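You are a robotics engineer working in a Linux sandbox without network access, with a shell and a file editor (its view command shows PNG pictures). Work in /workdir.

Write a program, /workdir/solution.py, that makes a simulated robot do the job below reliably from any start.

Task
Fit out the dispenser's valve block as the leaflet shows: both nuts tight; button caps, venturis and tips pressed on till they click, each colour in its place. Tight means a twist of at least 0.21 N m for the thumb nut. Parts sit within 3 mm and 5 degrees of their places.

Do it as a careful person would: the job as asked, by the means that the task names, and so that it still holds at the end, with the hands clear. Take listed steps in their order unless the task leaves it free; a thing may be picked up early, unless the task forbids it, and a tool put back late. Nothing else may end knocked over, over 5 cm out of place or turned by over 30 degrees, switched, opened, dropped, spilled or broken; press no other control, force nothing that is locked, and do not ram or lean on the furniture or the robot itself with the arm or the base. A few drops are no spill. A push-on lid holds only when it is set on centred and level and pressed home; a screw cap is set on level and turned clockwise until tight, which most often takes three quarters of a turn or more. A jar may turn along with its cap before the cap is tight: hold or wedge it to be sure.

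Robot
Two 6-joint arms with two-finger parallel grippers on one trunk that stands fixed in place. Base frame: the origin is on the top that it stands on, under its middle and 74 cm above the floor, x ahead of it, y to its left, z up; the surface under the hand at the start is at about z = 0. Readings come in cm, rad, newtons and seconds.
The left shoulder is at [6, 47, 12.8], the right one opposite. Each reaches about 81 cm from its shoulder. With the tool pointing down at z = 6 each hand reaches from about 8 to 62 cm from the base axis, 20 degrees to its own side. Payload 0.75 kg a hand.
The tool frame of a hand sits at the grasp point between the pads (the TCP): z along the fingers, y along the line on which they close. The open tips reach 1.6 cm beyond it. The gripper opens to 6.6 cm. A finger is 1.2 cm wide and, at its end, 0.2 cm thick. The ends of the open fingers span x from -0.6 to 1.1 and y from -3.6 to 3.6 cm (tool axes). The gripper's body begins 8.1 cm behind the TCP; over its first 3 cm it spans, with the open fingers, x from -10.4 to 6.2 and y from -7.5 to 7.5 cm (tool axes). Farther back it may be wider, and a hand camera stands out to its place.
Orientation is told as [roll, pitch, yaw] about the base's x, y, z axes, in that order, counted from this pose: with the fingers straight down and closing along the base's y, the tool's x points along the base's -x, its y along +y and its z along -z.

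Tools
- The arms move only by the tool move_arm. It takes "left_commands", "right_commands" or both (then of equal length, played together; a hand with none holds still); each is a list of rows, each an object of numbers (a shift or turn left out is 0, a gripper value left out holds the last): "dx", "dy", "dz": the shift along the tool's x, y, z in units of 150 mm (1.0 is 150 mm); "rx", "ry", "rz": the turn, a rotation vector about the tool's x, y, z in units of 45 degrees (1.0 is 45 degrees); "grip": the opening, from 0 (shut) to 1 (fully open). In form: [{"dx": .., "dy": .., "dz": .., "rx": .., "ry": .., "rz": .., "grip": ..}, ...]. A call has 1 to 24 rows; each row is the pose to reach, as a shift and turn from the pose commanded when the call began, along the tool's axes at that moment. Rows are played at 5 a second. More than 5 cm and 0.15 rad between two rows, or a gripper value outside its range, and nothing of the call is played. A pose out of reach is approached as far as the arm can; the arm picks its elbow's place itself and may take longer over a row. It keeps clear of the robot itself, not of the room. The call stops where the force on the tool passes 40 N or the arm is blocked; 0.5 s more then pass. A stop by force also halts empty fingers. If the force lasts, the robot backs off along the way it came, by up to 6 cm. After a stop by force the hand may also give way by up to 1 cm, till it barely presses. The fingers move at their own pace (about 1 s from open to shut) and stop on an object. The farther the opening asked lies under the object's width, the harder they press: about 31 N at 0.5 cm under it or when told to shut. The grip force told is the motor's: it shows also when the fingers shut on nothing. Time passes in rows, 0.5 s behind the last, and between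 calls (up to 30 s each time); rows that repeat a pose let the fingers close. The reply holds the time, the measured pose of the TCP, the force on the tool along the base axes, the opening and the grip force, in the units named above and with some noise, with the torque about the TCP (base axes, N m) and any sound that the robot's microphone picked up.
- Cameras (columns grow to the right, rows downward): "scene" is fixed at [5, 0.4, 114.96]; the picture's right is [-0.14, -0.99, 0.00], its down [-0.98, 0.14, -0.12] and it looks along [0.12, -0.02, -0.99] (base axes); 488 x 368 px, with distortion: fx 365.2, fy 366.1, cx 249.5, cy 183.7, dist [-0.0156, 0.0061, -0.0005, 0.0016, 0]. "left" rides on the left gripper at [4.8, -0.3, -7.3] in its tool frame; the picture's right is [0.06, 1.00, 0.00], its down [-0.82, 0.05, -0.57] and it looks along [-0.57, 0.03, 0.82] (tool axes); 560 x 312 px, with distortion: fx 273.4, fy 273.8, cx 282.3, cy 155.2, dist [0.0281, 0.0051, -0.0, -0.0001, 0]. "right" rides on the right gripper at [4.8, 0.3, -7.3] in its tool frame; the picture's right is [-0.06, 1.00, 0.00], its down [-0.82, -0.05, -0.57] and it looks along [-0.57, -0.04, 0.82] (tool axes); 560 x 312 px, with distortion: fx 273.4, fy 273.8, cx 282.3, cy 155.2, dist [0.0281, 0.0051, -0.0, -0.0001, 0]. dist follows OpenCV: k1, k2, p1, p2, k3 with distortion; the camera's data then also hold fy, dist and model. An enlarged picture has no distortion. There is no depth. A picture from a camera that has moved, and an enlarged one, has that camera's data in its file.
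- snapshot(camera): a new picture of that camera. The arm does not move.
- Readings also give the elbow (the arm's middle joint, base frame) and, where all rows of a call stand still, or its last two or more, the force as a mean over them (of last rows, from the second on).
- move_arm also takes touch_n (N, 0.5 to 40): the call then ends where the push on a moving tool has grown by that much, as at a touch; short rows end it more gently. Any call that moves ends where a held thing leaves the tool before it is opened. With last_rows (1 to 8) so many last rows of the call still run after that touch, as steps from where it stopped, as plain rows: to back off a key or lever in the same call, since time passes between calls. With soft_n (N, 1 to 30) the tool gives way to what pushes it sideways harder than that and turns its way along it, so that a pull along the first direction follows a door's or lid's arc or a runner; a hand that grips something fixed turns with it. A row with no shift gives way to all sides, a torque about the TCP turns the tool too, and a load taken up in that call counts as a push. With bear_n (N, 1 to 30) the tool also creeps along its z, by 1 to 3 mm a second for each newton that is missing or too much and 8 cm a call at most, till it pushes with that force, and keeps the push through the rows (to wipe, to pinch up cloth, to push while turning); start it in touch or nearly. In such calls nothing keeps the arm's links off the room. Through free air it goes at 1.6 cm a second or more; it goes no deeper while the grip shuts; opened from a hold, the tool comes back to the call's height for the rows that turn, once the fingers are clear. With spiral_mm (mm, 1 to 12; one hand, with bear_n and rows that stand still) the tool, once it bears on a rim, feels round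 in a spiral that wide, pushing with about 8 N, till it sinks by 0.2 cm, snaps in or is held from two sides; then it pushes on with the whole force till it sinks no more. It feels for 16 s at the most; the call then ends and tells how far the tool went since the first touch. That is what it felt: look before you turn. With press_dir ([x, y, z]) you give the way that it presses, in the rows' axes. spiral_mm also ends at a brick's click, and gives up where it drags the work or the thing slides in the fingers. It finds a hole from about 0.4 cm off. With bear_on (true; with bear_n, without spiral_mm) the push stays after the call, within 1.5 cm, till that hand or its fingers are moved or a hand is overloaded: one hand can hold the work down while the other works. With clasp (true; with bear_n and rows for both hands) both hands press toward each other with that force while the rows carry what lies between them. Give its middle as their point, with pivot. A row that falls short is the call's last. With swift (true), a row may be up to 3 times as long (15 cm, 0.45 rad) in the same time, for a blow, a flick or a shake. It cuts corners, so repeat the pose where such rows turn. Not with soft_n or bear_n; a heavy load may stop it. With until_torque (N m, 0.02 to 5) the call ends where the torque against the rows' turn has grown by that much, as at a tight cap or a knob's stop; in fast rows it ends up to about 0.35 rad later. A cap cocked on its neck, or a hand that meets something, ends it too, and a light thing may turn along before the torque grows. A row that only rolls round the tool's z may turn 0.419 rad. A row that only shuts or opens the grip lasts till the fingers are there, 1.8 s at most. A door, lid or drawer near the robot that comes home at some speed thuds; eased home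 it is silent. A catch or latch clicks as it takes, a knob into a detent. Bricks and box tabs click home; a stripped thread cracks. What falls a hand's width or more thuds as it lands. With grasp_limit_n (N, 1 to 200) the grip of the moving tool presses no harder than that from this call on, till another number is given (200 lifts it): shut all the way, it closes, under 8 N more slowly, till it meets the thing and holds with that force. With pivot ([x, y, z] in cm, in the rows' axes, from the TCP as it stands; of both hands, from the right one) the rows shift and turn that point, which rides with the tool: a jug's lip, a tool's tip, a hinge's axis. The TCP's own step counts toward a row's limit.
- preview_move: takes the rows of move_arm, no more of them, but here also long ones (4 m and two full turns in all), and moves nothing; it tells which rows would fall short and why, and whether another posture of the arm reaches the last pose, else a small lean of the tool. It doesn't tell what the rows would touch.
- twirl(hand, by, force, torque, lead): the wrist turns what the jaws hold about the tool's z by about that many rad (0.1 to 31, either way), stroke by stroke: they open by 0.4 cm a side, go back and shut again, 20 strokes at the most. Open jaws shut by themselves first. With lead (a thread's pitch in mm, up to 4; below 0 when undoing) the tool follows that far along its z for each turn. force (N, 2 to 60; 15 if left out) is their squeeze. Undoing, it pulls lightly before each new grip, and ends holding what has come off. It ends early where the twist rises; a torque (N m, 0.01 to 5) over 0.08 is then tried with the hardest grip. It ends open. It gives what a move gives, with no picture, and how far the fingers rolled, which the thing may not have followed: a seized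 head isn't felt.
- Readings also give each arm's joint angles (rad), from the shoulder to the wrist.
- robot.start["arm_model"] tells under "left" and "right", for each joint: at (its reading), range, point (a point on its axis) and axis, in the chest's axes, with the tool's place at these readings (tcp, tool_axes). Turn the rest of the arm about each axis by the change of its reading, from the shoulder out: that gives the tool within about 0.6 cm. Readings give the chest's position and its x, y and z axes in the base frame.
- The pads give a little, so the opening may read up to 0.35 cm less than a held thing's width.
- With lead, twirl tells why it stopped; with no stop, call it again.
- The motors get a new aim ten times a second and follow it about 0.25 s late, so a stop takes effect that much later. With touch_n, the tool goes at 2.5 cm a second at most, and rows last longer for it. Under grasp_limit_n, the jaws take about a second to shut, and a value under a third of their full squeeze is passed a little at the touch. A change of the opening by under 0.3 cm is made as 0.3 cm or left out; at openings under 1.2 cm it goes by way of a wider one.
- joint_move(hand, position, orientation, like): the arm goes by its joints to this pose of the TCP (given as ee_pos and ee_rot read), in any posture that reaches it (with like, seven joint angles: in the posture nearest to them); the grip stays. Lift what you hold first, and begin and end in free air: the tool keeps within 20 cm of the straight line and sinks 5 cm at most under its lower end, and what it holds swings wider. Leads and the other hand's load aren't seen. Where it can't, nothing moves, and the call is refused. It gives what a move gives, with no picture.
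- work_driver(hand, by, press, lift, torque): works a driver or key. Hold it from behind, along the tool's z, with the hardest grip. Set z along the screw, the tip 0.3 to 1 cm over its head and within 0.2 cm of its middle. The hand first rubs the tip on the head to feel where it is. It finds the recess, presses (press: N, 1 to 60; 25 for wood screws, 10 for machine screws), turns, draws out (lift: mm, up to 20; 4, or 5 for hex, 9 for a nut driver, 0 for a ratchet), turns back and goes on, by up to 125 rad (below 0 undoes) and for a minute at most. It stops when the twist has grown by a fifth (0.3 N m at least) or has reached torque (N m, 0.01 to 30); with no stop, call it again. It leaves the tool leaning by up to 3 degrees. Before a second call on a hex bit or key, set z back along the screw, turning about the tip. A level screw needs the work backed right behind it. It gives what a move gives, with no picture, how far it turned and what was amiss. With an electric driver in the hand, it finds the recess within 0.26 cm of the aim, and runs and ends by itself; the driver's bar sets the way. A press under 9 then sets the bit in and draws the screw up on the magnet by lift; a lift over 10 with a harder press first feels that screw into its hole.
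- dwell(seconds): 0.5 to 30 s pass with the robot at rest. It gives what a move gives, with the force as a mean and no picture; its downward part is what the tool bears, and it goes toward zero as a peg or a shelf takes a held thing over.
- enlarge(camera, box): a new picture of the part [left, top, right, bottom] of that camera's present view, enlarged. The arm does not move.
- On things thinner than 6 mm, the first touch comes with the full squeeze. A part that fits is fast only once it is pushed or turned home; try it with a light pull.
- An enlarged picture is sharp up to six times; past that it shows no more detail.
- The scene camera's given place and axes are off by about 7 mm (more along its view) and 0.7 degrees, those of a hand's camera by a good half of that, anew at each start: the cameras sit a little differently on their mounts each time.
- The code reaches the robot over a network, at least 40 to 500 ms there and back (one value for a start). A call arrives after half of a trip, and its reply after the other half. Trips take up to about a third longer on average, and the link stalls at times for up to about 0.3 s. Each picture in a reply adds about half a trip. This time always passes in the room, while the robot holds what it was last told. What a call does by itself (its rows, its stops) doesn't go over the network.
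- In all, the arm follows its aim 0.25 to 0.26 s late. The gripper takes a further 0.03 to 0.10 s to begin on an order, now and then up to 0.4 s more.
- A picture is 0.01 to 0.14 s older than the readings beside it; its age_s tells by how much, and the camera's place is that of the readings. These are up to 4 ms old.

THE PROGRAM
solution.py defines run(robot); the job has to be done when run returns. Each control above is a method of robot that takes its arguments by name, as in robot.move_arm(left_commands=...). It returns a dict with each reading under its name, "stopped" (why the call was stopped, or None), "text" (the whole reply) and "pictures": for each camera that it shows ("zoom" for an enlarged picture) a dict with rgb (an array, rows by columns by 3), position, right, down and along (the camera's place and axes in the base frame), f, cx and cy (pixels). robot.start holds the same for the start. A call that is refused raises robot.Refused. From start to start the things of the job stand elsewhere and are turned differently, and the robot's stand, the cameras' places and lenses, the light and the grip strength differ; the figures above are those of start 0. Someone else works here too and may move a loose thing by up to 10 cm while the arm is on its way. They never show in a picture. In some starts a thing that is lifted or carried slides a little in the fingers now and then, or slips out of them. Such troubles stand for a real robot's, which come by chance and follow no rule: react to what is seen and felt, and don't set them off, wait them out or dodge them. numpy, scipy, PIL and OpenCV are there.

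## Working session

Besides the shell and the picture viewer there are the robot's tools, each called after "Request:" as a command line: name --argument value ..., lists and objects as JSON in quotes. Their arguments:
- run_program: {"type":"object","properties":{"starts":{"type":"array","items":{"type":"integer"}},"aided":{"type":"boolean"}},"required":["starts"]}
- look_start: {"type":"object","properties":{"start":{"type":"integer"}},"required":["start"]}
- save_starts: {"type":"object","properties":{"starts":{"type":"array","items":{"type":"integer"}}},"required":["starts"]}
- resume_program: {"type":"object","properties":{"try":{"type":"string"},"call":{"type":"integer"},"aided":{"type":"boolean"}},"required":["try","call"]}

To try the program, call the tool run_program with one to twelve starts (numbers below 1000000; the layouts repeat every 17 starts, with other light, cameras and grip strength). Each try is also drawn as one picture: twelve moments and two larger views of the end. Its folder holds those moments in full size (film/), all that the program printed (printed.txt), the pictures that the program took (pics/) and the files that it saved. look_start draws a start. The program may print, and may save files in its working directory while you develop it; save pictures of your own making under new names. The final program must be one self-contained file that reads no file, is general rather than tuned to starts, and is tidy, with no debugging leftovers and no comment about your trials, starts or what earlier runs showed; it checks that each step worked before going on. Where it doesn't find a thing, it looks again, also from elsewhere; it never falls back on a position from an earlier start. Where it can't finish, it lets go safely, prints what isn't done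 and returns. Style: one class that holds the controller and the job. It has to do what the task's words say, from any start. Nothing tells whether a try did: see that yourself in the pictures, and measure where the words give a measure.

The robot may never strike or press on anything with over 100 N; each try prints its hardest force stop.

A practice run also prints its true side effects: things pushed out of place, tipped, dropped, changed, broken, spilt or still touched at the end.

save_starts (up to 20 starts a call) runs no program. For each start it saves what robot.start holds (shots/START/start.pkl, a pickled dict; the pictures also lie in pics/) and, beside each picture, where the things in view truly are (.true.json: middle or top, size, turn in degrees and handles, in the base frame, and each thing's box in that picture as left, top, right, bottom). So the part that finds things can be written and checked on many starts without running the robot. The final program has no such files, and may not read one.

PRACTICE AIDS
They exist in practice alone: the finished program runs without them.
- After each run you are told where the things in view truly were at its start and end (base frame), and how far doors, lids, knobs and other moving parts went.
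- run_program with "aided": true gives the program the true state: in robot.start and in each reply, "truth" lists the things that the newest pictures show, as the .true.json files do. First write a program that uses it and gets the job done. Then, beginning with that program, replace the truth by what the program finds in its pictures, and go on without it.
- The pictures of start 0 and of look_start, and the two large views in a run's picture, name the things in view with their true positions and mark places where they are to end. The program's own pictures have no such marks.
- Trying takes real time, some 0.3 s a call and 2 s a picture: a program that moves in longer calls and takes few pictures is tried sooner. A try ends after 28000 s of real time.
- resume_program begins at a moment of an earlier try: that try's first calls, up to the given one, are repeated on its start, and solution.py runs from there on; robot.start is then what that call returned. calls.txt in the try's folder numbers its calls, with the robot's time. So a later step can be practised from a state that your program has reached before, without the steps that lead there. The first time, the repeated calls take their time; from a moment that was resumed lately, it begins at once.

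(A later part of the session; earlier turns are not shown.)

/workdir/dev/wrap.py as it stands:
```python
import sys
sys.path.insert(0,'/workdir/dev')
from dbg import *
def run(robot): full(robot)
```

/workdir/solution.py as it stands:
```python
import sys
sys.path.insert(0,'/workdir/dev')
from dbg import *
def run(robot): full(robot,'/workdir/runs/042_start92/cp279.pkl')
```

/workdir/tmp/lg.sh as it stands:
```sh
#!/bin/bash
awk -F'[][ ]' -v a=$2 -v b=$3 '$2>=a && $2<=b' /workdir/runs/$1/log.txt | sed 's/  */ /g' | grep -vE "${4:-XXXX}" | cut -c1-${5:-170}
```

```bash
cd /workdir && bash tmp/lg.sh runs/045_start1 249 262 2>/dev/null | cut -c1-260 || true; grep -E "^\[(25[0-9]|26[0-2]) " runs/045_start1/log.txt | cut -c1-260; cat dev/parts/45_close.py
```

```text
[253 619] revise - [] + []
[253 619]  identify True nut/black[39.1 -9.   0.8]^:0.82 [-0.28  0.23  0.  ] [0.89, 0.6]
[257 641] NOTE SHOVE nut/black[39.1 -9.   0.8]^:0.82 True [-1.83  2.63  0.  ]
[257 641] EXAMINE nut/black[37.3 -6.4  0.8]^:0.82
[260 644] revise - ['nut/black[37.3 -6.4  0.8]^:0.82'] + ['strainer/pale[ 26.1 -15.1   1.3]^:0.74', 'strainer/pale[38.6 -5.8  1.3]^:0.51']
[260 644]  identify False nut/black[37.3 -6.4  0.8]^:0.82 [0. 0. 0.] [0.71, 0.6, 0.5]
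[260 644]  identify False strainer/pale[38.6 -5.8  1.3]^:0.51 [0. 0. 0.] [0.59, 0.5, 0.4]
[260 644] RESULT nut up tilt 20 edge 0.6 want 3.2 got -11.2 -5.2 up False
[260 644] EXAMINE venturi/black[48.1 29.3  1.1]L135:0.82
    # ---------------------------------------------------------------- looking closely

    def occluders(self, without=None):
        """The shapes that may hide something, each with its pose."""
        parts = [part for part in self.those('seated') + self.those('loose') if part is not without]
        return ([(BLOCK, self.block)] + [(BOARD, frame) for frame in self.boards]
                + [(FORMS[part.kind], part.frame) for part in parts])

    def close_ups(self, hand, part, frame):
        """A whole picture and, of a small part, an enlarged one."""
        shots = [self.shoot(hand)]
        return shots if part.kind == 'plate' else shots + [self.zoom(hand, middle(part.kind, frame), 1.7)]

    def settle(self, shots, part, frame):
        """Refine the pose of a part that rests on something.  Far from the block, heights show a little
        off: `frame` is the pose as it shows, `rested` that pose at the height that was given."""
        form, others = FORMS[part.kind], self.occluders(part)
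        start = self.slide(shots, form, frame, pose(), (0.84, 0.84), others)
        found = self.fit(shots, form, start, (0.5, 0.5, 0.22, 0.01, 0.01, 0.2), pose(middle(part.kind, start)),
                         (5, 4, 3, 2, 1.5, 1.5), others)
        sunk = (middle(part.kind, frame) - middle(part.kind, found.frame))[2]
        found.rested, found.score = lifted(found.frame, sunk), found.score * (abs(sunk) < 0.65)
        return found

    @staticmethod
    def wrong_way_round(shot, frame):
        """Whether the end of a cap that faces the camera belies its pose: only one end has a bore."""
        eye = apply(inverse(frame), [shot.camera[:3, 3]])[0]
        end = LENGTH['cap'] * (eye[2] > 0)
        if abs(eye[2] - end) < 0.35 * norm(eye - (0, 0, end)):
            return False
        tones = [np.median(shot.tone[tuple(cell_of(project(shot, apply(frame, circle(r, end))))[::-1])].max(1))
                 for r in (0.22, 0.7)]
        return (tones[0] < 0.8 * tones[1]) == (end > 0)

    def guesses(self, shot, part):
        """Poses from which to look for a part: as it is thought to be, and as else it might rest."""
        frames, found = [part.frame], []
        if part.kind != 'plate' and not on_block(part):
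            found = self.explain(shot, part, project(shot, [centre_of(part)])[0], int(0.8 * self.scale(shot)))
        for merit, frame in sorted(found, key=lambda item: -item[0]):
            if merit > 0.7 * max(item[0] for item in found) and len(frames) < 4 and not any(
                    abs(frame[:3, 2] @ other[:3, 2]) > 0.9
                    and norm(middle(part.kind, frame) - middle(part.kind, other)) < 0.5 for other in frames):
                frames.append(frame)
        frames += [flipped(part.kind, frame, shot.camera[:3, 3]) for frame in frames]
        return [turned(part.kind, frame, angle) for frame in frames if likelihood(part.kind, frame)
                for angle in ((0, 0.15, -0.15) if lies(frame) else (0, 0.26, -0.26) if part.kind == 'nut' else (0,))]

    def identify(self, shots, part, least=0.68):
        """Refine the pose of a loose part, whichever way it rests; False if it doesn't show there."""
        def judge(guess):
            found = self.settle(shots, part, guess)
            sound = (found.count > 25 and likelihood(part.kind, guess)
                     and gaps(apply(found.rested, skin(part.kind)), boards).min() > -0.5)
            found.merit = found.score * self.marked(shots[0], part.kind, found.frame) if sound else 0
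            return found

        boards, eye = [crate(frame, BOARD_BODY) for frame in self.boards], shots[0].camera[:3, 3]
        best = max(map(judge, self.guesses(shots[0], part)), key=lambda found: found.merit)
        best, other = sorted((best, judge(flipped(part.kind, best.rested, eye))), key=lambda found: -found.merit)
        if not best.merit or best.score < least:
            return False
        part.frame = (other if part.kind == 'cap' and self.wrong_way_round(shots[-1], best.frame) else best).rested
        for double in self.rivals(part):
            double.state = 'gone' if double.colour == part.colour else 'loose'
        return True

    def rivals(self, part):
        """The other loose parts that are thought to lie where this one does."""
        return [other for other in self.those('loose') if other is not part and overlap(part, other)]

    def revise(self, shots):
        """Bring what is known of the small loose parts into line with new pictures."""
        for part in self.those('loose'):
            votes = [self.match(shot, part, part.frame, int(0.8 * self.scale(shot))) for shot in shots
                     if part.kind != 'plate' and not on_block(part) and self.shows(shot, [centre_of(part)])[0]]
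            frame, part.agreement, _ = max((vote for vote in votes if vote[2] > 0.7), key=lambda vote: vote[1],
                                           default=(part.frame, np.inf, 0))
            if part.agreement < 0.35:
                part.state = 'gone'
            elif norm((frame - part.frame)[:3, 3]) > 0.3:
                part.frame, part.examined = frame, False
        for new in self.gather(shots):
            rivals = self.rivals(new)
            if ((new.merit > 0.65 and not rivals or any(self.shows(shot, [centre_of(new)])[0] for shot in shots))
                    and all(getattr(part, 'agreement', np.inf) < new.merit - 0.05 for part in rivals)):
                for part in rivals:
                    part.state, new.doubts = 'gone', part.doubts
                self.parts.append(new)

    def viewpoint(self, part):
        """The hand and the vantage for a close look at a part.  Caps and nuts are seen at a slant, to
        tell which way up they are; a lying cap is seen from one end."""
        point, axis = centre_of(part), part.frame[:3, 2]
        if part.kind == 'plate':
            views = [(0.1, None, part.frame[:3, 0])]
        elif part.kind == 'cap' and lies(part.frame):
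            views = [(0.8, np.arctan2(way[1], way[0])) for way in (axis, -axis)]
        else:
            views = [(0.55 if part.kind in ('cap', 'nut') and not lies(part.frame) else 0.25,)]
        options, others = [], self.obstacles(part)
        for hand, farther in itertools.product(sorted(SIDE, key=lambda hand: norm(point - SHOULDER[hand])), (0, 4, 9)):
            if all(cost > 1 for cost, _, _ in options):
                distance = (27 if part.kind == 'plate' else 14) + farther
                found = [self.vantage(hand, point, distance, *view, past=others) for view in views]
                options += [(view.cost + 0.1 * farther, hand, view.tool) for view in found if view]
        return min(options, key=lambda option: option[0], default=(0, None, None))[1:]

    def examine(self, part):
        """Look at a loose part and its neighbours from near by, each time from elsewhere.  What doesn't
        show is doubted, and where the part has gone from its place the bench round it is searched."""
        point, (hand, tool) = centre_of(part), self.viewpoint(part)
        sure, part.doubts = self.known(part.kind, part.colour), part.doubts + 1
        if hand:
            self.make_way(hand)
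            if not self.travel(hand, tool, True, OPEN):
                part.doubts -= 0.7
                return
            self.tried[hand].append(tool)
            shots = self.close_ups(hand, part, part.frame)
            self.revise(shots[:1])
            if gaps(point, bodies(self.those('loose', part.kind))) > 0.3 and self.identify(shots, part, 0.8):
                part.state = 'loose'
            for near in self.those('loose'):
                away = norm((centre_of(near) - point)[:2])
                if near.state == 'gone':
                    continue
                if near.kind == part.kind and away < 1.5:
                    near.examined = self.identify(shots, near, 0.68 if part.doubts < 2 or on_block(near) else 0.6)
                    near.doubts, near.merit = (0, max(near.merit, 0.75)) if near.examined else (part.doubts, near.merit)
                elif near.kind != 'plate' and away < 9 and self.shows(shots[0], [centre_of(near)])[0]:
                    if not near.examined and not self.identify(shots[:1], near, 0.6) and near.merit < 0.7:
                        near.state = 'gone'
        for near in self.those('loose'):
            near.state = 'gone' if near.doubts > 1 + (near.merit > 0.7) else 'loose'
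        if part.state == 'gone' and part.merit > 0.65:
            self.look_for(part, point, sure)

    def known(self, kind, colour):
        """How many such parts are known for sure, of as many as the job needs."""
        return min(sum(part.state != 'gone' and part.merit > 0.65 and (part.kind, part.colour) == (kind, colour)
                       for part in self.parts), COLOURS[kind].count(colour))

    def strike_out(self, shot):
        """Set a picture right by the block, and leave only the edges that nothing known accounts for."""
        shot.camera = self.block @ inverse(self.block_here(shot)) @ shot.camera
        known, shapes = np.zeros(PICTURE[::-1], np.uint8), self.occluders()
        for form, frame in shapes:
            _, pixels, normals = self.edges(shot, form, frame, shapes, 3)
            column, row = cell_of(pixels + np.arange(-4, 5)[:, None, None] * normals[:, ::-1] * (1, -1))
            known[row, column] = 1
        shot.grain[cv2.dilate(known, disc(2)) > 0] = 0
        return shot

    def comb(self, shots, kind):
        """The likeliest poses in which these pictures show a part on the block, on the plate or in a seat."""
        fixed, shifts, tiles, found = self.scenery(), grid(2.4, 2.4, 0.12), grid(4.7, 14.1, 4.7) - (1.8, 0, 0), []
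        tops = [(tiles, stances(kind)), (tiles + (0, 0, 1.35), [(0, 0)])]
        if self.those('seated', 'plate'):
            tops += [(grid(0, 14.1, 4.7) + (STUDS[0][0], 0, STUD[1][1] + LENGTH['plate']), stances(kind))]
        for places, ways in tops:
            for place in apply(self.block, places):
                free = shifts[gaps(place + shifts + (0, 0, 0.75), fixed) > 0.5]
                frames = np.array([resting(kind, place, *way) for way in ways])
                gains = np.array([self.following(shots, FORMS[kind], frame, free) for frame in frames])
                found += [(gains[k].max(), pose(free[gains[k].argmax()]) @ frames[k])
                          for k in (np.argsort(-gains.max(1))[:3] if len(free) else ())]
        frames = [frame for _, frame in sorted(found, key=lambda item: -item[0])[:30]]
        frames += [lifted(self.seat(kind, place), rise) for place in self.open_places(kind) for rise in (0, 0.7)]
        return [self.settle(shots, new_part(kind, None), frame) for frame in frames]

    def comb_for_plate(self, shots):
        """The poses in which these pictures may show the plate, level or not, on or beside the block."""
        spread, others, fits = (2, 2, 2, 0.03, 0.4, 0.1), self.occluders(), []
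        for shot in shots:
            frames = self.search([shot], PLATE, self.block, BLOCK_HEIGHT, 13, np.arange(-0.24, 0.25, 0.04),
                                 (-3, 0, 2, 4.5))
            for frame in (frame @ spin(2, turn) for frame in frames[:2] for turn in (0, np.pi)):
                frame = self.fit([shot], PLATE, frame, spread, frame, (7, 5, 3.5, 2.5, 2), others).frame
                fits.append(self.fit(shots, PLATE, frame, spread, frame, (12, 8, 5, 3.5, 2.5, 2), others))
        return [found for found in fits if self.following(shots, PLATE, found.frame, np.zeros((1, 3)), others) > 0.3]

    def colour_of(self, shots, part):
        """Which of its kind's colours these pictures show where a part lies."""
        votes = dict.fromkeys(COLOURS[part.kind], 0)
        for shot in shots if len(votes) > 1 else ():
            masks = self.colour_masks(shot, self.against_ground(shot))
            column, row = cell_of(project(shot, centre_of(part) + circle(0.3, 0)))
            votes = {colour: count + masks[colour][row, column].sum() for colour, count in votes.items()}
        return max(votes, key=votes.get)

    def search_block(self, kind):
        """Look over the block from several sides for a part that has fallen onto it."""
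        shots = []
        for hand, side in SIDE.items():
            self.make_way(hand)
            for slant, bearing in ((0.45, 0), (0.45, np.pi), (0.4, -1.57), (0.05, 0)):
                point = apply(self.block, [(-2, 7 * side, 1)])[0]
                view = self.vantage(hand, point, 21, slant, bearing * side, self.block[:3, 1])
                if view and self.travel(hand, view.tool, True, OPEN):
                    shots.append(self.strike_out(self.shoot(hand)))
        best = max(self.comb_for_plate(shots) if kind == 'plate' else self.comb(shots, kind),
                   key=lambda found: (found.score - 0.55) * found.count, default=None)
        if best and best.score > 0.62 and best.count > 60:
            part = new_part(kind, None, best.frame, best.score - 0.08)
            part.colour = self.colour_of(shots, part)
            self.parts.append(part)

    def look_for(self, part, place, wanted):
        """Search for a part that has gone, till that many of its sort are known again: round the place
        where it was, on the block, and all over the bench."""
        for search in (lambda: self.survey(place=place, radius=15), lambda: self.search_block(part.kind), self.survey):
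            if self.known(part.kind, part.colour) < wanted:
                search()

    def look_in_hand(self, hand):
        """See how the held part sits between the fingers; the pictures, or None if it doesn't show.
        It is taken to sit much as before, unless it clearly fits better as having slid or turned."""
        part = self.held[hand]
        shots = self.close_ups(hand, part, self.tool(hand) @ part.in_hand)
        tool, eye, before = shots[0].tool, shots[0].camera[:3, 3], shots[0].tool @ part.in_hand
        pads = tool @ pose((PAD_X, 0, HOLDS[part.kind][1]))
        sight = pads @ spin(1, np.arctan2(*-apply(inverse(pads), [eye])[0, [0, 2]]))
        roll = 0.3 if part.kind == 'nut' else 0.02

        def attempt(turn, reach, depth, play):
            frame = sight @ spin(1, turn) @ inverse(sight) @ before
            frame = self.slide(shots, FORMS[part.kind], frame, sight, (reach, reach / 5))
            return self.fit(shots, FORMS[part.kind], frame, (0.3, 0.1, depth, 0.02, play, roll), sight,
                            (10, 7, 5, 3.5, 2.5, 2, 1.5))

        best = attempt(0, 0.35, 0.05, 0.02)
        bar = best.score + 0.05
        for turn in (0, 0.25, -0.25, 0.5, -0.5, 0.8, -0.8, 1.1, -1.1):
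            if best.score < 0.8:
                found = attempt(turn, 0.7, 0.3, 0.15)
                if found.score > bar + 0.25 * abs(turn) * (found.score < 0.8):
                    best, bar = found, found.score + 0.02
        if best.score < 0.5:
            return None
        across, _, depth = (middle(part.kind, best.frame) - middle(part.kind, before)) @ sight[:3, :3]
        slid = abs(depth) > 0.4 or abs(across) > 0.2 or part.kind == 'plate'
        ray = middle(part.kind, best.frame) - eye
        part.in_hand = inverse(tool) @ pose(-depth * ray / norm(ray) * (not slid)) @ best.frame
        return shots

    def block_here(self, shot):
        """The block's pose as this picture shows it."""
        part = self.held[shot.hand]
        others = self.occluders()[1:] + ([(FORMS[part.kind], shot.tool @ part.in_hand)] if part else [])
        found = self.fit([shot], BLOCK, self.block, (0.2, 0.2, 0.1, 0.004, 0.004, 0.004), pose(shot.tool[:3, 3]),
                         (6, 4, 3, 2, 1.5, 1), others)
        return found.frame if found.score > 0.45 else self.block
```

Request:
resume_program --try "042_start92" --call 279 --aided true

```text
start 92: the program ran to its end; ended at 1989 s after 963 calls; force stops 0; side effects: none; picture: runs/046_start92/film.png
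truly, at the start (base frame, cm): inlet strainer middle [20.7, 51.2, 1.4], turned 28.0 degrees; inlet strainer middle [55.0, 33.2, 1.4], turned -21.0 degrees; inlet strainer middle [12.7, 34.0, 1.4], turned 76.0 degrees; inlet strainer middle [27.8, 27.6, 1.4], turned 142.0 degrees; retaining plate middle [46.5, 1.7, 1.8], turned -82.0 degrees; venturi middle [22.1, 21.3, 1.2], turned -3.0 degrees; metering tip middle [36.6, -9.5, 0.7], turned 179.0 degrees; button cap middle [46.1, -19.7, 0.9], turned -76.0 degrees; venturi middle [46.1, 38.3, 1.2], turned -12.0 degrees; button cap middle [32.4, -45.5, 1.3], turned 171.0 degrees; venturi middle [12.6, 21.3, 1.2], turned 105.0 degrees; metering tip middle [52.2, -27.3, 0.8], turned 12.0 degrees; button cap middle [39.8, -33.5, 2.7], turned -112.0 degrees; venturi middle [52.1, 44.4, 1.2], turned -3.0 degrees; metering tip middle [50.6, -22.9, 0.7], turned -7.0 degrees; button cap middle [25.6, -40.6, 0.9], turned -98.0 degrees
truly, at the end (base frame, cm): inlet strainer middle [33.5, 13.4, 5.5], turned -111.0 degrees; inlet strainer middle [33.5, 6.8, 5.5], turned -173.0 degrees; retaining plate middle [32.1, 3.5, 7.3], turned -90.0 degrees; venturi middle [27.2, 0.2, 6.9], turned -30.0 degrees; metering tip middle [23.9, 13.4, 5.7], turned -131.0 degrees; button cap middle [30.8, 13.4, 8.8], turned -136.0 degrees; venturi middle [27.2, -6.4, 6.9], turned 28.0 degrees; metering tip middle [23.9, 6.8, 5.7], turned 11.0 degrees; button cap middle [30.8, 6.8, 8.8], turned -171.0 degrees; venturi middle [27.2, 6.8, 6.9], turned 36.0 degrees; metering tip middle [23.9, 0.2, 5.6], turned 1.0 degrees; button cap middle [30.8, 0.2, 8.8], turned -157.0 degrees; venturi middle [27.2, 13.4, 6.9], turned -33.0 degrees; metering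 tip middle [23.9, -6.4, 5.6], turned -4.0 degrees; button cap middle [30.8, -6.4, 8.8], turned -83.0 degrees; thumb nut middle [32.1, 18.1, 8.4], turned 95.0 degrees
The valve block is fitted out.
```

```bash
cd /workdir && cp dev/wrap.py solution.py
```

```text
(no output)
```

Request:
run_program --starts '[104,105,106,107,108,109,110,111,112,113,114,115]' --aided true

```text
start 104: the program ran to its end; ended at 1719 s after 1064 calls; force stops 0; side effects: none; picture: runs/047_start104/film.png
truly, at the start (base frame, cm): inlet strainer middle [20.0, 24.1, 1.4], turned 80.0 degrees; inlet strainer middle [16.8, 32.8, 1.4], turned -110.0 degrees; inlet strainer middle [25.8, 43.6, 1.4], turned 122.0 degrees; inlet strainer middle [38.0, 17.9, 1.4], turned 5.0 degrees; retaining plate middle [44.5, 3.5, 1.8], turned -90.0 degrees; venturi middle [50.7, 19.5, 1.2], turned -149.0 degrees; metering tip middle [49.3, -32.8, 0.7], turned 30.0 degrees; button cap middle [36.9, -15.9, 0.9], turned -108.0 degrees; venturi middle [27.4, 35.8, 1.2], turned 170.0 degrees; metering tip middle [25.0, -36.1, 0.7], turned -72.0 degrees; button cap middle [36.6, -46.5, 0.9], turned 38.0 degrees; venturi middle [49.9, 28.7, 1.2], turned -135.0 degrees; metering tip middle [53.4, -23.7, 0.7], turned -22.0 degrees; button cap middle [49.0, -22.4, 0.9], turned -132.0 degrees; venturi middle [59.9, 31.7, 1.2], turned 43.0 degrees; metering tip middle [49.6, -9.7, 0.7], turned -15.0 degrees
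truly, at the end (base frame, cm): inlet strainer middle [33.5, 6.8, 5.5], turned -10.0 degrees; retaining plate middle [32.1, 3.6, 7.3], turned -90.0 degrees; venturi middle [27.2, -6.4, 6.9], turned -159.0 degrees; metering tip middle [23.9, 13.4, 5.6], turned -19.0 degrees; button cap middle [30.8, 13.4, 8.8], turned -93.0 degrees; venturi middle [27.2, 0.2, 6.9], turned 11.0 degrees; metering tip middle [23.9, 6.8, 5.6], turned -10.0 degrees; button cap middle [30.8, 6.8, 8.8], turned -9.0 degrees; venturi middle [27.2, 13.4, 6.9], turned 148.0 degrees; metering tip middle [23.9, 0.2, 5.6], turned -25.0 degrees; button cap middle [30.8, 0.2, 8.8], turned -129.0 degrees; venturi middle [27.2, 6.8, 6.9], turned 138.0 degrees; metering tip middle [23.9, -6.4, 5.6], turned -55.0 degrees; button cap middle [30.8, -6.4, 8.8], turned -54.0 degrees; thumb nut middle [32.1, 18.1, 8.4], turned -41.0 degrees; thumb nut middle [32.1, -11.1, 8.4], turned -9.0 degrees
The valve block is fitted out.

start 105: the program ran to its end; ended at 1663 s after 1002 calls; force stops 0; side effects: none; picture: runs/047_start105/film.png
truly, at the start (base frame, cm): inlet strainer middle [28.3, 46.0, 1.4], turned -28.0 degrees; inlet strainer middle [45.2, 32.4, 1.4], turned -33.0 degrees; inlet strainer middle [33.6, 13.2, 1.4], turned -168.0 degrees; inlet strainer middle [23.4, 17.7, 1.4], turned 47.0 degrees; retaining plate middle [44.5, -6.5, 1.8], turned -90.0 degrees; venturi middle [45.5, 45.2, 1.2], turned -110.0 degrees; metering tip middle [48.1, -41.0, 0.8], turned -159.0 degrees; venturi middle [55.1, 22.4, 1.2], turned 40.0 degrees; metering tip middle [37.7, -7.6, 0.7], turned -140.0 degrees; button cap middle [40.8, -54.6, 0.9], turned -90.0 degrees;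 venturi middle [16.1, 28.1, 1.2], turned 120.0 degrees; metering tip middle [35.9, -53.0, 0.8], turned -79.0 degrees; button cap middle [29.5, -54.0, 0.9], turned -39.0 degrees; venturi middle [15.1, 36.2, 1.2], turned -156.0 degrees; metering tip middle [24.5, -27.9, 0.7], turned -71.0 degrees; button cap middle [48.2, -49.1, 0.9], turned -178.0 degrees
truly, at the end (base frame, cm): inlet strainer middle [33.5, -9.8, 5.5], turned -59.0 degrees; inlet strainer middle [33.5, -16.4, 5.5], turned 148.0 degrees; retaining plate middle [32.2, -6.5, 7.3], turned -90.0 degrees; venturi middle [27.2, -9.8, 6.9], turned 123.0 degrees; metering tip middle [23.9, 3.4, 5.6], turned -30.0 degrees; button cap middle [30.8, 3.4, 8.8], turned -167.0 degrees; venturi middle [27.2, -16.4, 6.9], turned 116.0 degrees; metering tip middle [23.9, -3.2, 5.6], turned 97.0 degrees; button cap middle [30.8, -3.2, 8.8], turned -30.0 degrees; venturi middle [27.2, 3.4, 6.9], turned 41.0 degrees; metering tip middle [23.9, -9.8, 5.6], turned -9.0 degrees; button cap middle [30.8, -9.8, 8.8], turned 21.0 degrees; venturi middle [27.2, -3.2, 6.9], turned -74.0 degrees; metering tip middle [23.9, -16.4, 5.7], turned -178.0 degrees; button cap middle [30.8, -16.4, 8.8], turned -103.0 degrees; thumb nut middle [32.1, -21.1, 8.4], turned -54.0 degrees
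The valve block is fitted out.

start 106: the program ran to its end; ended at 1883 s after 1077 calls; force stops 0; side effects: none; picture: runs/047_start106/film.png
truly, at the start (base frame, cm): inlet strainer middle [46.6, 30.6, 1.4], turned 136.0 degrees; inlet strainer middle [48.3, 16.9, 1.4], turned 81.0 degrees; inlet strainer middle [22.9, 28.4, 1.4], turned 3.0 degrees; retaining plate middle [45.4, -11.3, 1.8], turned -91.0 degrees; venturi middle [35.5, 42.4, 1.2], turned -39.0 degrees; metering tip middle [38.4, -23.6, 0.8], turned 104.0 degrees; button cap middle [49.6, -22.7, 0.9], turned 13.0 degrees; venturi middle [18.0, 14.7, 1.2], turned 78.0 degrees; metering tip middle [21.5, -36.3, 0.8], turned 158.0 degrees; button cap middle [27.7, -52.7, 0.9], turned -170.0 degrees; venturi middle [16.2, 33.2, 1.2], turned 23.0 degrees; metering tip middle [46.7, -34.1, 0.8], turned 80.0 degrees; button cap middle [29.8, -35.1, 2.7], turned 0.0 degrees; venturi middle [27.0, 24.2, 1.2], turned 85.0 degrees; metering tip middle [36.5, -54.1, 0.7], turned -7.0 degrees; button cap middle [46.7, -51.6, 0.9], turned 128.0 degrees
truly, at the end (base frame, cm): inlet strainer middle [33.5, -9.8, 5.5], turned 60.0 degrees; inlet strainer middle [33.5, -3.2, 5.5], turned 127.0 degrees; retaining plate middle [32.1, -6.6, 7.3], turned -90.0 degrees; venturi middle [27.2, 3.4, 6.9], turned 117.0 degrees; metering tip middle [23.9, 3.4, 5.6], turned -11.0 degrees; button cap middle [30.8, 3.4, 8.8], turned 126.0 degrees; venturi middle [27.2, -9.8, 6.9], turned -106.0 degrees; metering tip middle [23.9, -3.2, 5.6], turned -24.0 degrees; button cap middle [30.8, -3.2, 8.8], turned -111.0 degrees; venturi middle [27.2, -16.4, 6.9], turned -34.0 degrees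; metering tip middle [23.9, -9.8, 5.6], turned -57.0 degrees; button cap middle [30.8, -9.8, 8.8], turned 30.0 degrees; venturi middle [27.2, -3.2, 6.9], turned -150.0 degrees; metering tip middle [23.9, -16.4, 5.6], turned -56.0 degrees; button cap middle [30.8, -16.4, 8.8], turned 172.0 degrees; thumb nut middle [32.1, 8.1, 8.4], turned 50.0 degrees
The valve block is fitted out.

start 107: the program ran to its end; ended at 1661 s after 1033 calls; force stops 0; side effects: none; picture: runs/047_start107/film.png
truly, at the start (base frame, cm): inlet strainer middle [45.8, 50.3, 1.4], turned 110.0 degrees; inlet strainer middle [50.3, 17.5, 1.4], turned 7.0 degrees; inlet strainer middle [19.9, 28.8, 1.4], turned -25.0 degrees; inlet strainer middle [55.7, 29.7, 1.4], turned -95.0 degrees; retaining plate middle [44.5, 3.5, 1.8], turned -90.0 degrees; venturi middle [23.7, 49.6, 1.2], turned 135.0 degrees; metering tip middle [39.8, -44.7, 0.7], turned -70.0 degrees; button cap middle [49.3, -23.7, 0.9], turned 100.0 degrees; venturi middle [45.8, 26.8, 1.2], turned -176.0 degrees; metering tip middle [25.6, -35.8, 0.8], turned -121.0 degrees; button cap middle [25.4, -20.5, 0.9], turned -142.0 degrees; venturi middle [41.2, 22.5, 1.2], turned 76.0 degrees; metering tip middle [45.9, -35.9, 0.8], turned 169.0 degrees; button cap middle [39.8, -14.1, 0.9], turned -148.0 degrees; venturi middle [51.3, 36.0, 1.2], turned 73.0 degrees; metering tip middle [46.4, -39.6, 0.7], turned -1.0 degrees
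truly, at the end (base frame, cm): inlet strainer middle [33.5, -6.3, 5.5], turned -68.0 degrees; inlet strainer middle [33.5, 6.8, 5.5], turned -18.0 degrees; retaining plate middle [32.2, 3.4, 7.3], turned -90.0 degrees; venturi middle [27.2, 6.8, 6.9], turned 14.0 degrees; metering tip middle [23.9, 13.4, 5.7], turned -101.0 degrees; button cap middle [30.8, 13.4, 8.8], turned 70.0 degrees; venturi middle [27.2, -6.4, 6.9], turned -64.0 degrees; metering tip middle [23.9, 6.8, 5.6], turned -55.0 degrees; button cap middle [30.8, 6.8, 8.8], turned 68.0 degrees; venturi middle [27.2, 13.4, 6.9], turned 136.0 degrees; metering tip middle [23.9, 0.2, 5.6], turned 41.0 degrees; button cap middle [30.8, 0.2, 8.8], turned -148.0 degrees; venturi middle [27.2, 0.2, 6.9], turned 13.0 degrees; metering tip middle [23.9, -6.4, 5.6], turned 5.0 degrees; button cap middle [30.8, -6.4, 8.8], turned 104.0 degrees; thumb nut middle [32.1, -11.1, 8.4], turned -146.0 degrees
The valve block is fitted out.

start 108: the program ran to its end; ended at 1948 s after 1122 calls; force stops 0; side effects: none; picture: runs/047_start108/film.png
truly, at the start (base frame, cm): inlet strainer middle [16.4, 38.4, 1.4], turned -18.0 degrees; inlet strainer middle [41.9, 28.5, 1.4], turned 167.0 degrees; inlet strainer middle [34.7, 12.3, 1.4], turned -51.0 degrees; inlet strainer middle [35.4, 18.4, 1.4], turned 154.0 degrees; retaining plate middle [42.1, -1.9, 1.8], turned -95.0 degrees; venturi middle [29.5, 19.6, 1.2], turned -9.0 degrees; metering tip middle [20.6, -42.1, 0.7], turned -44.0 degrees; button cap middle [28.5, -48.2, 0.9], turned 44.0 degrees; venturi middle [40.3, 22.9, 1.2], turned 163.0 degrees; metering tip middle [32.3, 7.5, 0.8], turned -164.0 degrees; button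 cap middle [42.7, -42.7, 0.9], turned 25.0 degrees; venturi middle [9.2, 28.6, 1.2], turned -171.0 degrees; metering tip middle [43.0, -26.7, 0.8], turned -75.0 degrees; button cap middle [19.5, -26.9, 0.9], turned 16.0 degrees; venturi middle [48.8, 25.1, 1.2], turned 55.0 degrees; metering tip middle [32.7, -17.1, 0.8], turned -47.0 degrees
truly, at the end (base frame, cm): inlet strainer middle [28.5, -4.8, 5.5], turned -96.0 degrees; inlet strainer middle [28.5, 8.4, 5.5], turned -145.0 degrees; retaining plate middle [27.1, -1.6, 7.3], turned -90.0 degrees; venturi middle [22.2, 8.4, 6.9], turned 121.0 degrees; metering tip middle [18.9, 8.4, 5.6], turned 161.0 degrees; button cap middle [25.8, 8.4, 8.8], turned 13.0 degrees; venturi middle [22.2, -4.8, 6.9], turned -49.0 degrees; metering tip middle [18.9, 1.8, 5.6], turned 169.0 degrees; button cap middle [25.8, 1.8, 8.8], turned -20.0 degrees; venturi middle [22.2, 1.8, 6.9], turned 45.0 degrees; metering tip middle [18.9, -4.8, 5.6], turned 178.0 degrees; button cap middle [25.8, -4.8, 8.8], turned 46.0 degrees; venturi middle [22.2, -11.4, 6.9], turned 19.0 degrees; metering tip middle [18.9, -11.4, 5.7], turned -82.0 degrees; button cap middle [25.8, -11.4, 8.8], turned 61.0 degrees; thumb nut middle [27.1, 13.1, 8.4], turned -145.0 degrees
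The valve block is fitted out.

start 109: the program ran to its end; ended at 1889 s after 1101 calls; force stops 0; side effects: none; picture: runs/047_start109/film.png
truly, at the start (base frame, cm): inlet strainer middle [20.7, 51.2, 1.4], turned 28.0 degrees; inlet strainer middle [55.0, 33.2, 1.4], turned -21.0 degrees; inlet strainer middle [12.7, 34.0, 1.4], turned 76.0 degrees; inlet strainer middle [27.8, 27.6, 1.4], turned 142.0 degrees; retaining plate middle [46.5, 1.7, 1.8], turned -82.0 degrees; venturi middle [22.1, 21.3, 1.2], turned -3.0 degrees; metering tip middle [36.6, -9.5, 0.7], turned 179.0 degrees; button cap middle [46.1, -19.7, 0.9], turned -76.0 degrees; metering tip middle [23.3, -28.0, 0.7], turned -147.0 degrees; button cap middle [32.4, -45.5, 1.3], turned 171.0 degrees; venturi middle [12.6, 21.3, 1.2], turned 105.0 degrees; metering tip middle [52.2, -27.3, 0.8], turned 12.0 degrees; button cap middle [39.8, -33.5, 2.7], turned -112.0 degrees; venturi middle [52.1, 44.4, 1.2], turned -3.0 degrees; metering tip middle [50.6, -22.9, 0.7], turned -7.0 degrees; thumb nut middle [25.6, -19.0, 0.8], turned 113.0 degrees
truly, at the end (base frame, cm): inlet strainer middle [33.5, 13.4, 5.5], turned -111.0 degrees; inlet strainer middle [33.5, -6.4, 5.5], turned 127.0 degrees; retaining plate middle [32.0, 3.6, 7.3], turned -90.0 degrees; venturi middle [27.2, 0.2, 6.9], turned -4.0 degrees; metering tip middle [23.9, 13.4, 5.7], turned -4.0 degrees; button cap middle [30.8, 13.4, 8.8], turned -135.0 degrees; venturi middle [27.2, -6.4, 6.9], turned 35.0 degrees; metering tip middle [23.9, 6.8, 5.6], turned 12.0 degrees; button cap middle [30.8, 6.8, 8.8], turned 179.0 degrees; venturi middle [27.2, 6.8, 6.9], turned 7.0 degrees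; metering tip middle [23.9, 0.2, 5.6], turned -3.0 degrees; button cap middle [30.8, 0.2, 8.8], turned -172.0 degrees; venturi middle [27.2, 13.4, 6.9], turned -45.0 degrees; metering tip middle [23.9, -6.4, 5.6], turned -6.0 degrees; button cap middle [30.8, -6.4, 8.8], turned -99.0 degrees; thumb nut middle [32.1, 18.1, 8.4], turned 125.0 degrees
The valve block is fitted out.

start 110: the program ran to its end; ended at 1884 s after 982 calls; force stops 0; side effects: none; picture: runs/047_start110/film.png
truly, at the start (base frame, cm): inlet strainer middle [46.5, 33.0, 1.4], turned -30.0 degrees; inlet strainer middle [7.6, 11.0, 1.4], turned -123.0 degrees; inlet strainer middle [30.5, 10.4, 1.4], turned -151.0 degrees; retaining plate middle [32.2, -11.2, 1.8], turned -85.0 degrees; venturi middle [15.6, 31.6, 1.2], turned 101.0 degrees; button cap middle [30.8, -44.2, 2.7], turned -23.0 degrees; venturi middle [44.0, 43.3, 1.2], turned -154.0 degrees; metering tip middle [36.6, -35.9, 0.8], turned -107.0 degrees; button cap middle [40.2, -25.3, 0.9], turned 3.0 degrees; venturi middle [39.0, 16.6, 1.2], turned -99.0 degrees; metering tip middle [12.0, -23.9, 0.8], turned 65.0 degrees; button cap middle [23.6, -27.1, 0.9], turned -13.0 degrees; venturi middle [1.6, 25.6, 1.2], turned 34.0 degrees; metering tip middle [38.4, -40.2, 0.8], turned -13.0 degrees; button cap middle [13.3, -36.3, 0.9], turned 157.0 degrees; thumb nut middle [37.6, -48.1, 0.8], turned -174.0 degrees
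truly, at the end (base frame, cm): inlet strainer middle [23.5, -16.4, 5.5], turned -90.0 degrees; retaining plate middle [22.2, -6.5, 7.3], turned -90.0 degrees; venturi middle [17.2, 3.4, 6.9], turned 90.0 degrees; metering tip middle [13.9, 3.4, 5.6], turned -35.0 degrees; button cap middle [20.8, 3.4, 8.8], turned 51.0 degrees; venturi middle [17.2, -3.2, 6.9], turned 120.0 degrees; metering tip middle [13.9, -3.2, 5.6], turned 61.0 degrees; button cap middle [20.8, -3.2, 8.8], turned -147.0 degrees; venturi middle [17.2, -16.4, 6.9], turned 161.0 degrees; metering tip middle [13.9, -9.8, 5.6], turned -112.0 degrees; button cap middle [20.8, -9.8, 8.8], turned 47.0 degrees; venturi middle [17.2, -9.8, 6.9], turned 140.0 degrees; metering tip middle [13.9, -16.4, 5.6], turned 134.0 degrees; button cap middle [20.8, -16.4, 8.8], turned 112.0 degrees; thumb nut middle [22.1, -21.1, 8.4], turned 126.0 degrees; thumb nut middle [22.1, 8.1, 8.4], turned -86.0 degrees
The valve block is fitted out.

start 111: the program ran to its end; ended at 2094 s after 1002 calls; force stops 0; side effects: none; picture: runs/047_start111/film.png
truly, at the start (base frame, cm): inlet strainer middle [37.7, 8.2, 1.4], turned 124.0 degrees; inlet strainer middle [41.2, 12.8, 1.4], turned 120.0 degrees; inlet strainer middle [36.4, 37.8, 1.4], turned 165.0 degrees; inlet strainer middle [48.4, 12.8, 1.4], turned -5.0 degrees; retaining plate middle [45.3, -7.1, 1.8], turned -89.0 degrees; metering tip middle [26.1, -40.8, 0.7], turned -82.0 degrees; button cap middle [21.9, -28.5, 0.9], turned -135.0 degrees; venturi middle [22.4, 15.6, 1.2], turned -39.0 degrees; metering tip middle [48.1, -35.5, 0.7], turned -56.0 degrees; button cap middle [47.9, -49.5, 0.9], turned -157.0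 degrees; venturi middle [19.2, 31.9, 1.2], turned 3.0 degrees; metering tip middle [21.8, -37.0, 0.7], turned -60.0 degrees; button cap middle [31.4, -44.7, 2.7], turned 111.0 degrees; venturi middle [25.2, 25.9, 1.2], turned 174.0 degrees; metering tip middle [37.6, -11.4, 0.8], turned 88.0 degrees; button cap middle [50.4, -43.2, 0.9], turned 15.0 degrees
truly, at the end (base frame, cm): inlet strainer middle [33.5, -16.4, 5.5], turned 156.0 degrees; inlet strainer middle [33.5, -3.2, 5.5], turned 30.0 degrees; inlet strainer middle [33.5, -9.8, 5.5], turned -159.0 degrees; inlet strainer middle [33.5, 3.4, 5.5], turned -113.0 degrees; retaining plate middle [32.1, -6.5, 7.3], turned -90.0 degrees; venturi middle [27.2, -3.2, 6.9], turned 128.0 degrees; metering tip middle [23.9, 3.4, 5.6], turned 95.0 degrees; button cap middle [30.8, 3.4, 8.8], turned -166.0 degrees; venturi middle [27.2, -9.8, 6.9], turned 177.0 degrees; metering tip middle [23.9, -3.2, 5.6], turned -6.0 degrees; button cap middle [30.8, -3.2, 8.8], turned -97.0 degrees; venturi middle [27.2, -16.4, 6.9], turned -4.0 degrees; metering tip middle [23.9, -9.8, 5.6], turned -26.0 degrees; button cap middle [30.8, -9.8, 8.8], turned 50.0 degrees; venturi middle [27.2, 3.4, 6.9], turned 60.0 degrees; metering tip middle [23.9, -16.4, 5.6], turned -50.0 degrees
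The valve block is fitted out.

start 112: the program ran to its end; ended at 2125 s after 1005 calls; force stops 0; side effects: none; picture: runs/047_start112/film.png
truly, at the start (base frame, cm): inlet strainer middle [57.6, 24.2, 1.4], turned -158.0 degrees; inlet strainer middle [24.5, 27.1, 1.4], turned -113.0 degrees; inlet strainer middle [63.6, 16.6, 1.4], turned -41.0 degrees; inlet strainer middle [15.2, 12.8, 1.4], turned 160.0 degrees; retaining plate middle [44.3, -6.3, 1.8], turned -85.0 degrees; metering tip middle [35.0, -24.1, 0.8], turned -86.0 degrees; button cap middle [49.5, -39.0, 0.9], turned 14.0 degrees; venturi middle [18.9, 35.5, 1.2], turned 140.0 degrees; metering tip middle [48.8, -26.9, 0.7], turned -34.0 degrees; button cap middle [50.3, -47.1, 0.9], turned -125.0 degrees; venturi middle [51.4, 18.5, 1.2], turned 120.0 degrees; metering tip middle [49.9, -30.6, 0.8], turned -21.0 degrees; button cap middle [22.5, -25.3, 0.9], turned -63.0 degrees; venturi middle [57.1, 30.3, 1.2], turned 106.0 degrees; metering tip middle [26.5, -28.2, 0.7], turned -143.0 degrees; button cap middle [22.3, -31.8, 0.9], turned 5.0 degrees
truly, at the end (base frame, cm): inlet strainer middle [33.5, 3.4, 5.5], turned -127.0 degrees; inlet strainer middle [33.5, -9.8, 5.5], turned -100.0 degrees; retaining plate middle [32.2, -6.4, 7.3], turned -90.0 degrees; venturi middle [27.2, 3.4, 6.9], turned 102.0 degrees; metering tip middle [23.9, 3.4, 5.6], turned 143.0 degrees; button cap middle [30.8, 3.4, 8.8], turned 104.0 degrees; venturi middle [27.2, -9.8, 6.9], turned 127.0 degrees; metering tip middle [23.9, -3.2, 5.6], turned -76.0 degrees; button cap middle [30.8, -3.2, 8.8], turned -170.0 degrees; venturi middle [27.2, -3.2, 6.9], turned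 162.0 degrees; metering tip middle [23.9, -9.8, 5.6], turned -80.0 degrees; button cap middle [30.8, -9.8, 8.8], turned -167.0 degrees; venturi middle [27.2, -16.4, 6.9], turned -157.0 degrees; metering tip middle [23.9, -16.4, 5.6], turned -176.0 degrees; button cap middle [30.8, -16.4, 8.8], turned 37.0 degrees; thumb nut middle [32.1, -21.1, 8.4], turned -53.0 degrees
The valve block is fitted out.

start 113: the program ran to its end; ended at 1798 s after 1035 calls; force stops 0; side effects: none; picture: runs/047_start113/film.png
truly, at the start (base frame, cm): inlet strainer middle [49.2, 15.5, 1.4], turned 60.0 degrees; inlet strainer middle [50.7, 30.5, 1.4], turned 54.0 degrees; inlet strainer middle [51.0, 10.1, 1.4], turned 93.0 degrees; inlet strainer middle [37.4, 12.3, 1.4], turned -37.0 degrees; retaining plate middle [43.2, -9.4, 1.8], turned -89.0 degrees; venturi middle [18.4, 17.4, 1.2], turned 171.0 degrees; metering tip middle [36.6, -18.3, 0.7], turned 174.0 degrees; button cap middle [25.7, -47.6, 0.9], turned 28.0 degrees; venturi middle [20.9, 25.1, 1.2], turned 4.0 degrees; metering tip middle [25.5, -41.7, 0.7], turned 174.0 degrees; button cap middle [41.6, -50.8, 1.3], turned 177.0 degrees; venturi middle [28.9, 14.2, 1.2], turned 163.0 degrees; metering tip middle [26.4, -38.1, 0.8], turned -78.0 degrees; button cap middle [50.3, -7.3, 0.9], turned -98.0 degrees; venturi middle [44.1, 10.7, 1.2], turned 2.0 degrees; button cap middle [50.6, -14.8, 0.9], turned 25.0 degrees
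truly, at the end (base frame, cm): inlet strainer middle [33.5, -9.8, 5.5], turned 59.0 degrees; inlet strainer middle [33.5, -3.2, 5.5], turned 77.0 degrees; inlet strainer middle [33.5, -16.4, 5.5], turned 67.0 degrees; retaining plate middle [32.1, -6.6, 7.3], turned -90.0 degrees; venturi middle [27.2, -3.2, 6.9], turned 0.0 degrees; metering tip middle [23.9, 3.4, 5.6], turned -29.0 degrees; button cap middle [30.8, 3.4, 8.8], turned 34.0 degrees; venturi middle [27.2, 3.4, 6.9], turned -44.0 degrees; metering tip middle [23.9, -3.2, 5.6], turned 16.0 degrees; button cap middle [30.8, -3.2, 8.8], turned 65.0 degrees; venturi middle [27.2, -9.8, 6.9], turned -2.0 degrees; metering tip middle [23.9, -9.8, 5.6], turned -138.0 degrees; button cap middle [30.8, -9.8, 8.8], turned -144.0 degrees; venturi middle [27.2, -16.4, 6.9], turned -52.0 degrees; metering tip middle [23.9, -16.4, 5.6], turned -43.0 degrees; button cap middle [30.8, -16.4, 8.8], turned -51.0 degrees
The valve block is fitted out.

start 114: the program ran to its end; ended at 1737 s after 1054 calls; force stops 0; side effects: none; picture: runs/047_start114/film.png
truly, at the start (base frame, cm): inlet strainer middle [14.6, 20.2, 1.4], turned 18.0 degrees; inlet strainer middle [12.9, 12.4, 1.4], turned -65.0 degrees; inlet strainer middle [45.1, 40.1, 1.4], turned -128.0 degrees; inlet strainer middle [56.9, 30.3, 1.4], turned 39.0 degrees; retaining plate middle [44.5, -6.5, 1.8], turned -90.0 degrees; venturi middle [30.2, 43.3, 1.2], turned -178.0 degrees; metering tip middle [33.1, -26.3, 0.8], turned 14.0 degrees; venturi middle [56.1, 20.0, 1.2], turned -18.0 degrees; metering tip middle [52.3, -34.7, 0.8], turned -150.0 degrees; button cap middle [35.7, -36.5, 2.7], turned -70.0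 degrees; venturi middle [23.5, 34.1, 1.2], turned 163.0 degrees; metering tip middle [48.4, -35.9, 0.7], turned -34.0 degrees; button cap middle [41.1, -42.3, 2.7], turned 65.0 degrees; venturi middle [17.6, 30.5, 1.2], turned -93.0 degrees; metering tip middle [21.4, -46.0, 0.7], turned -71.0 degrees; button cap middle [38.9, -16.5, 0.9], turned -3.0 degrees
truly, at the end (base frame, cm): inlet strainer middle [33.5, 3.4, 5.5], turned -83.0 degrees; inlet strainer middle [33.5, -9.8, 5.5], turned -13.0 degrees; retaining plate middle [32.2, -6.6, 7.3], turned -90.0 degrees; venturi middle [27.2, -3.2, 6.9], turned 48.0 degrees; metering tip middle [23.9, 3.5, 5.6], turned 22.0 degrees; button cap middle [30.8, 3.4, 8.8], turned -84.0 degrees; venturi middle [27.2, -16.4, 6.9], turned -94.0 degrees; metering tip middle [23.9, -3.2, 5.6], turned -51.0 degrees; button cap middle [30.8, -3.2, 8.8], turned 5.0 degrees; venturi middle [27.2, 3.4, 6.9], turned 30.0 degrees; metering tip middle [23.9, -9.8, 5.6], turned 12.0 degrees; button cap middle [30.8, -9.8, 8.8], turned 36.0 degrees; venturi middle [27.2, -9.8, 6.9], turned -117.0 degrees; metering tip middle [23.9, -16.4, 5.6], turned 18.0 degrees; button cap middle [30.8, -16.4, 8.8], turned -64.0 degrees; thumb nut middle [32.1, -21.1, 8.4], turned -100.0 degrees
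The valve block is fitted out.

start 115: the program ran to its end; ended at 1622 s after 978 calls; force stops 0; side effects: none; picture: runs/047_start115/film.png
truly, at the start (base frame, cm): inlet strainer middle [15.0, 25.4, 1.4], turned -45.0 degrees; inlet strainer middle [17.9, 6.2, 1.4], turned 57.0 degrees; inlet strainer middle [21.6, 13.4, 1.4], turned -177.0 degrees; inlet strainer middle [11.8, 34.5, 1.4], turned -115.0 degrees; retaining plate middle [43.0, -8.3, 1.8], turned -89.0 degrees; venturi middle [17.2, 16.5, 1.2], turned 81.0 degrees; metering tip middle [23.8, -51.2, 0.7], turned -45.0 degrees; button cap middle [21.7, -26.9, 0.9], turned 123.0 degrees; venturi middle [54.6, 22.7, 1.1], turned 84.0 degrees; button cap middle [28.5, -30.0, 2.7], turned -85.0 degrees; venturi middle [49.0, 12.4, 1.2], turned -27.0 degrees; metering tip middle [23.0, -47.5, 0.7], turned -169.0 degrees; button cap middle [32.7, -42.3, 2.7], turned -79.0 degrees; venturi middle [24.7, 24.6, 1.2], turned -55.0 degrees; metering tip middle [20.5, -21.7, 0.8], turned -120.0 degrees; button cap middle [41.0, -52.7, 0.9], turned -143.0 degrees
truly, at the end (base frame, cm): retaining plate middle [32.2, -6.6, 7.3], turned -90.0 degrees; venturi middle [27.2, -9.8, 6.9], turned 177.0 degrees; metering tip middle [23.9, 3.4, 5.6], turned -108.0 degrees; button cap middle [30.8, 3.4, 8.8], turned 108.0 degrees; venturi middle [27.2, 3.4, 6.9], turned 26.0 degrees; metering tip middle [23.9, -3.2, 5.6], turned -108.0 degrees; button cap middle [30.8, -3.2, 8.8], turned -175.0 degrees; venturi middle [27.2, -16.4, 6.9], turned 177.0 degrees; metering tip middle [23.9, -9.8, 5.6], turned -19.0 degrees; button cap middle [30.8, -9.8, 8.8], turned -108.0 degrees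; venturi middle [27.2, -3.2, 6.9], turned -82.0 degrees; metering tip middle [23.9, -16.4, 5.6], turned 4.0 degrees; button cap middle [30.8, -16.4, 8.8], turned -128.0 degrees; thumb nut middle [32.1, -21.1, 8.4], turned -143.0 degrees; thumb nut middle [32.1, 8.1, 8.4], turned 50.0 degrees; tip board middle [35.3, -37.2, 0.9], turned -93.0 degrees
The valve block is fitted out.
```

```bash
cd /workdir && python dev/brief.py 'runs/047_*' 2>&1 | cut -c1-200 | head -120; cat tmp/ends.py
```

```text
"""python tmp/ends.py RUNGLOB : last film frame of each run, cropped round the block"""
import sys,glob,cv2,numpy as np
T=[]
for d in sorted(glob.glob('/workdir/runs/'+sys.argv[1])):
    im=cv2.imread(sorted(glob.glob(d+'/film/*'))[-1]); first=cv2.imread(sorted(glob.glob(d+'/film/*'))[0])
    h=cv2.cvtColor(im,cv2.COLOR_BGR2HSV); m=((h[...,0]>55)&(h[...,0]<80)&(h[...,1]>120)&(np.abs(im.astype(int)-first).max(2)>25))
    ys,xs=np.nonzero(m); x,y=(int(np.median(xs))+10,int(np.median(ys))+8) if len(xs) else (320,200)
    x=np.clip(x,80,560); y=np.clip(y,50,350)
    c=cv2.resize(im[y-50:y+50,x-80:x+80],None,fx=2.6,fy=2.6,interpolation=cv2.INTER_CUBIC); cv2.putText(c,d.split('start')[1],(4,18),0,0.6,(0,255,255),2); T.append(c)
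while len(T)%3: T.append(T[0]*0)
cv2.imwrite('/workdir/tmp/a.png',np.vstack([np.hstack(T[i:i+3]) for i in range(0,len(T),3)]))
```

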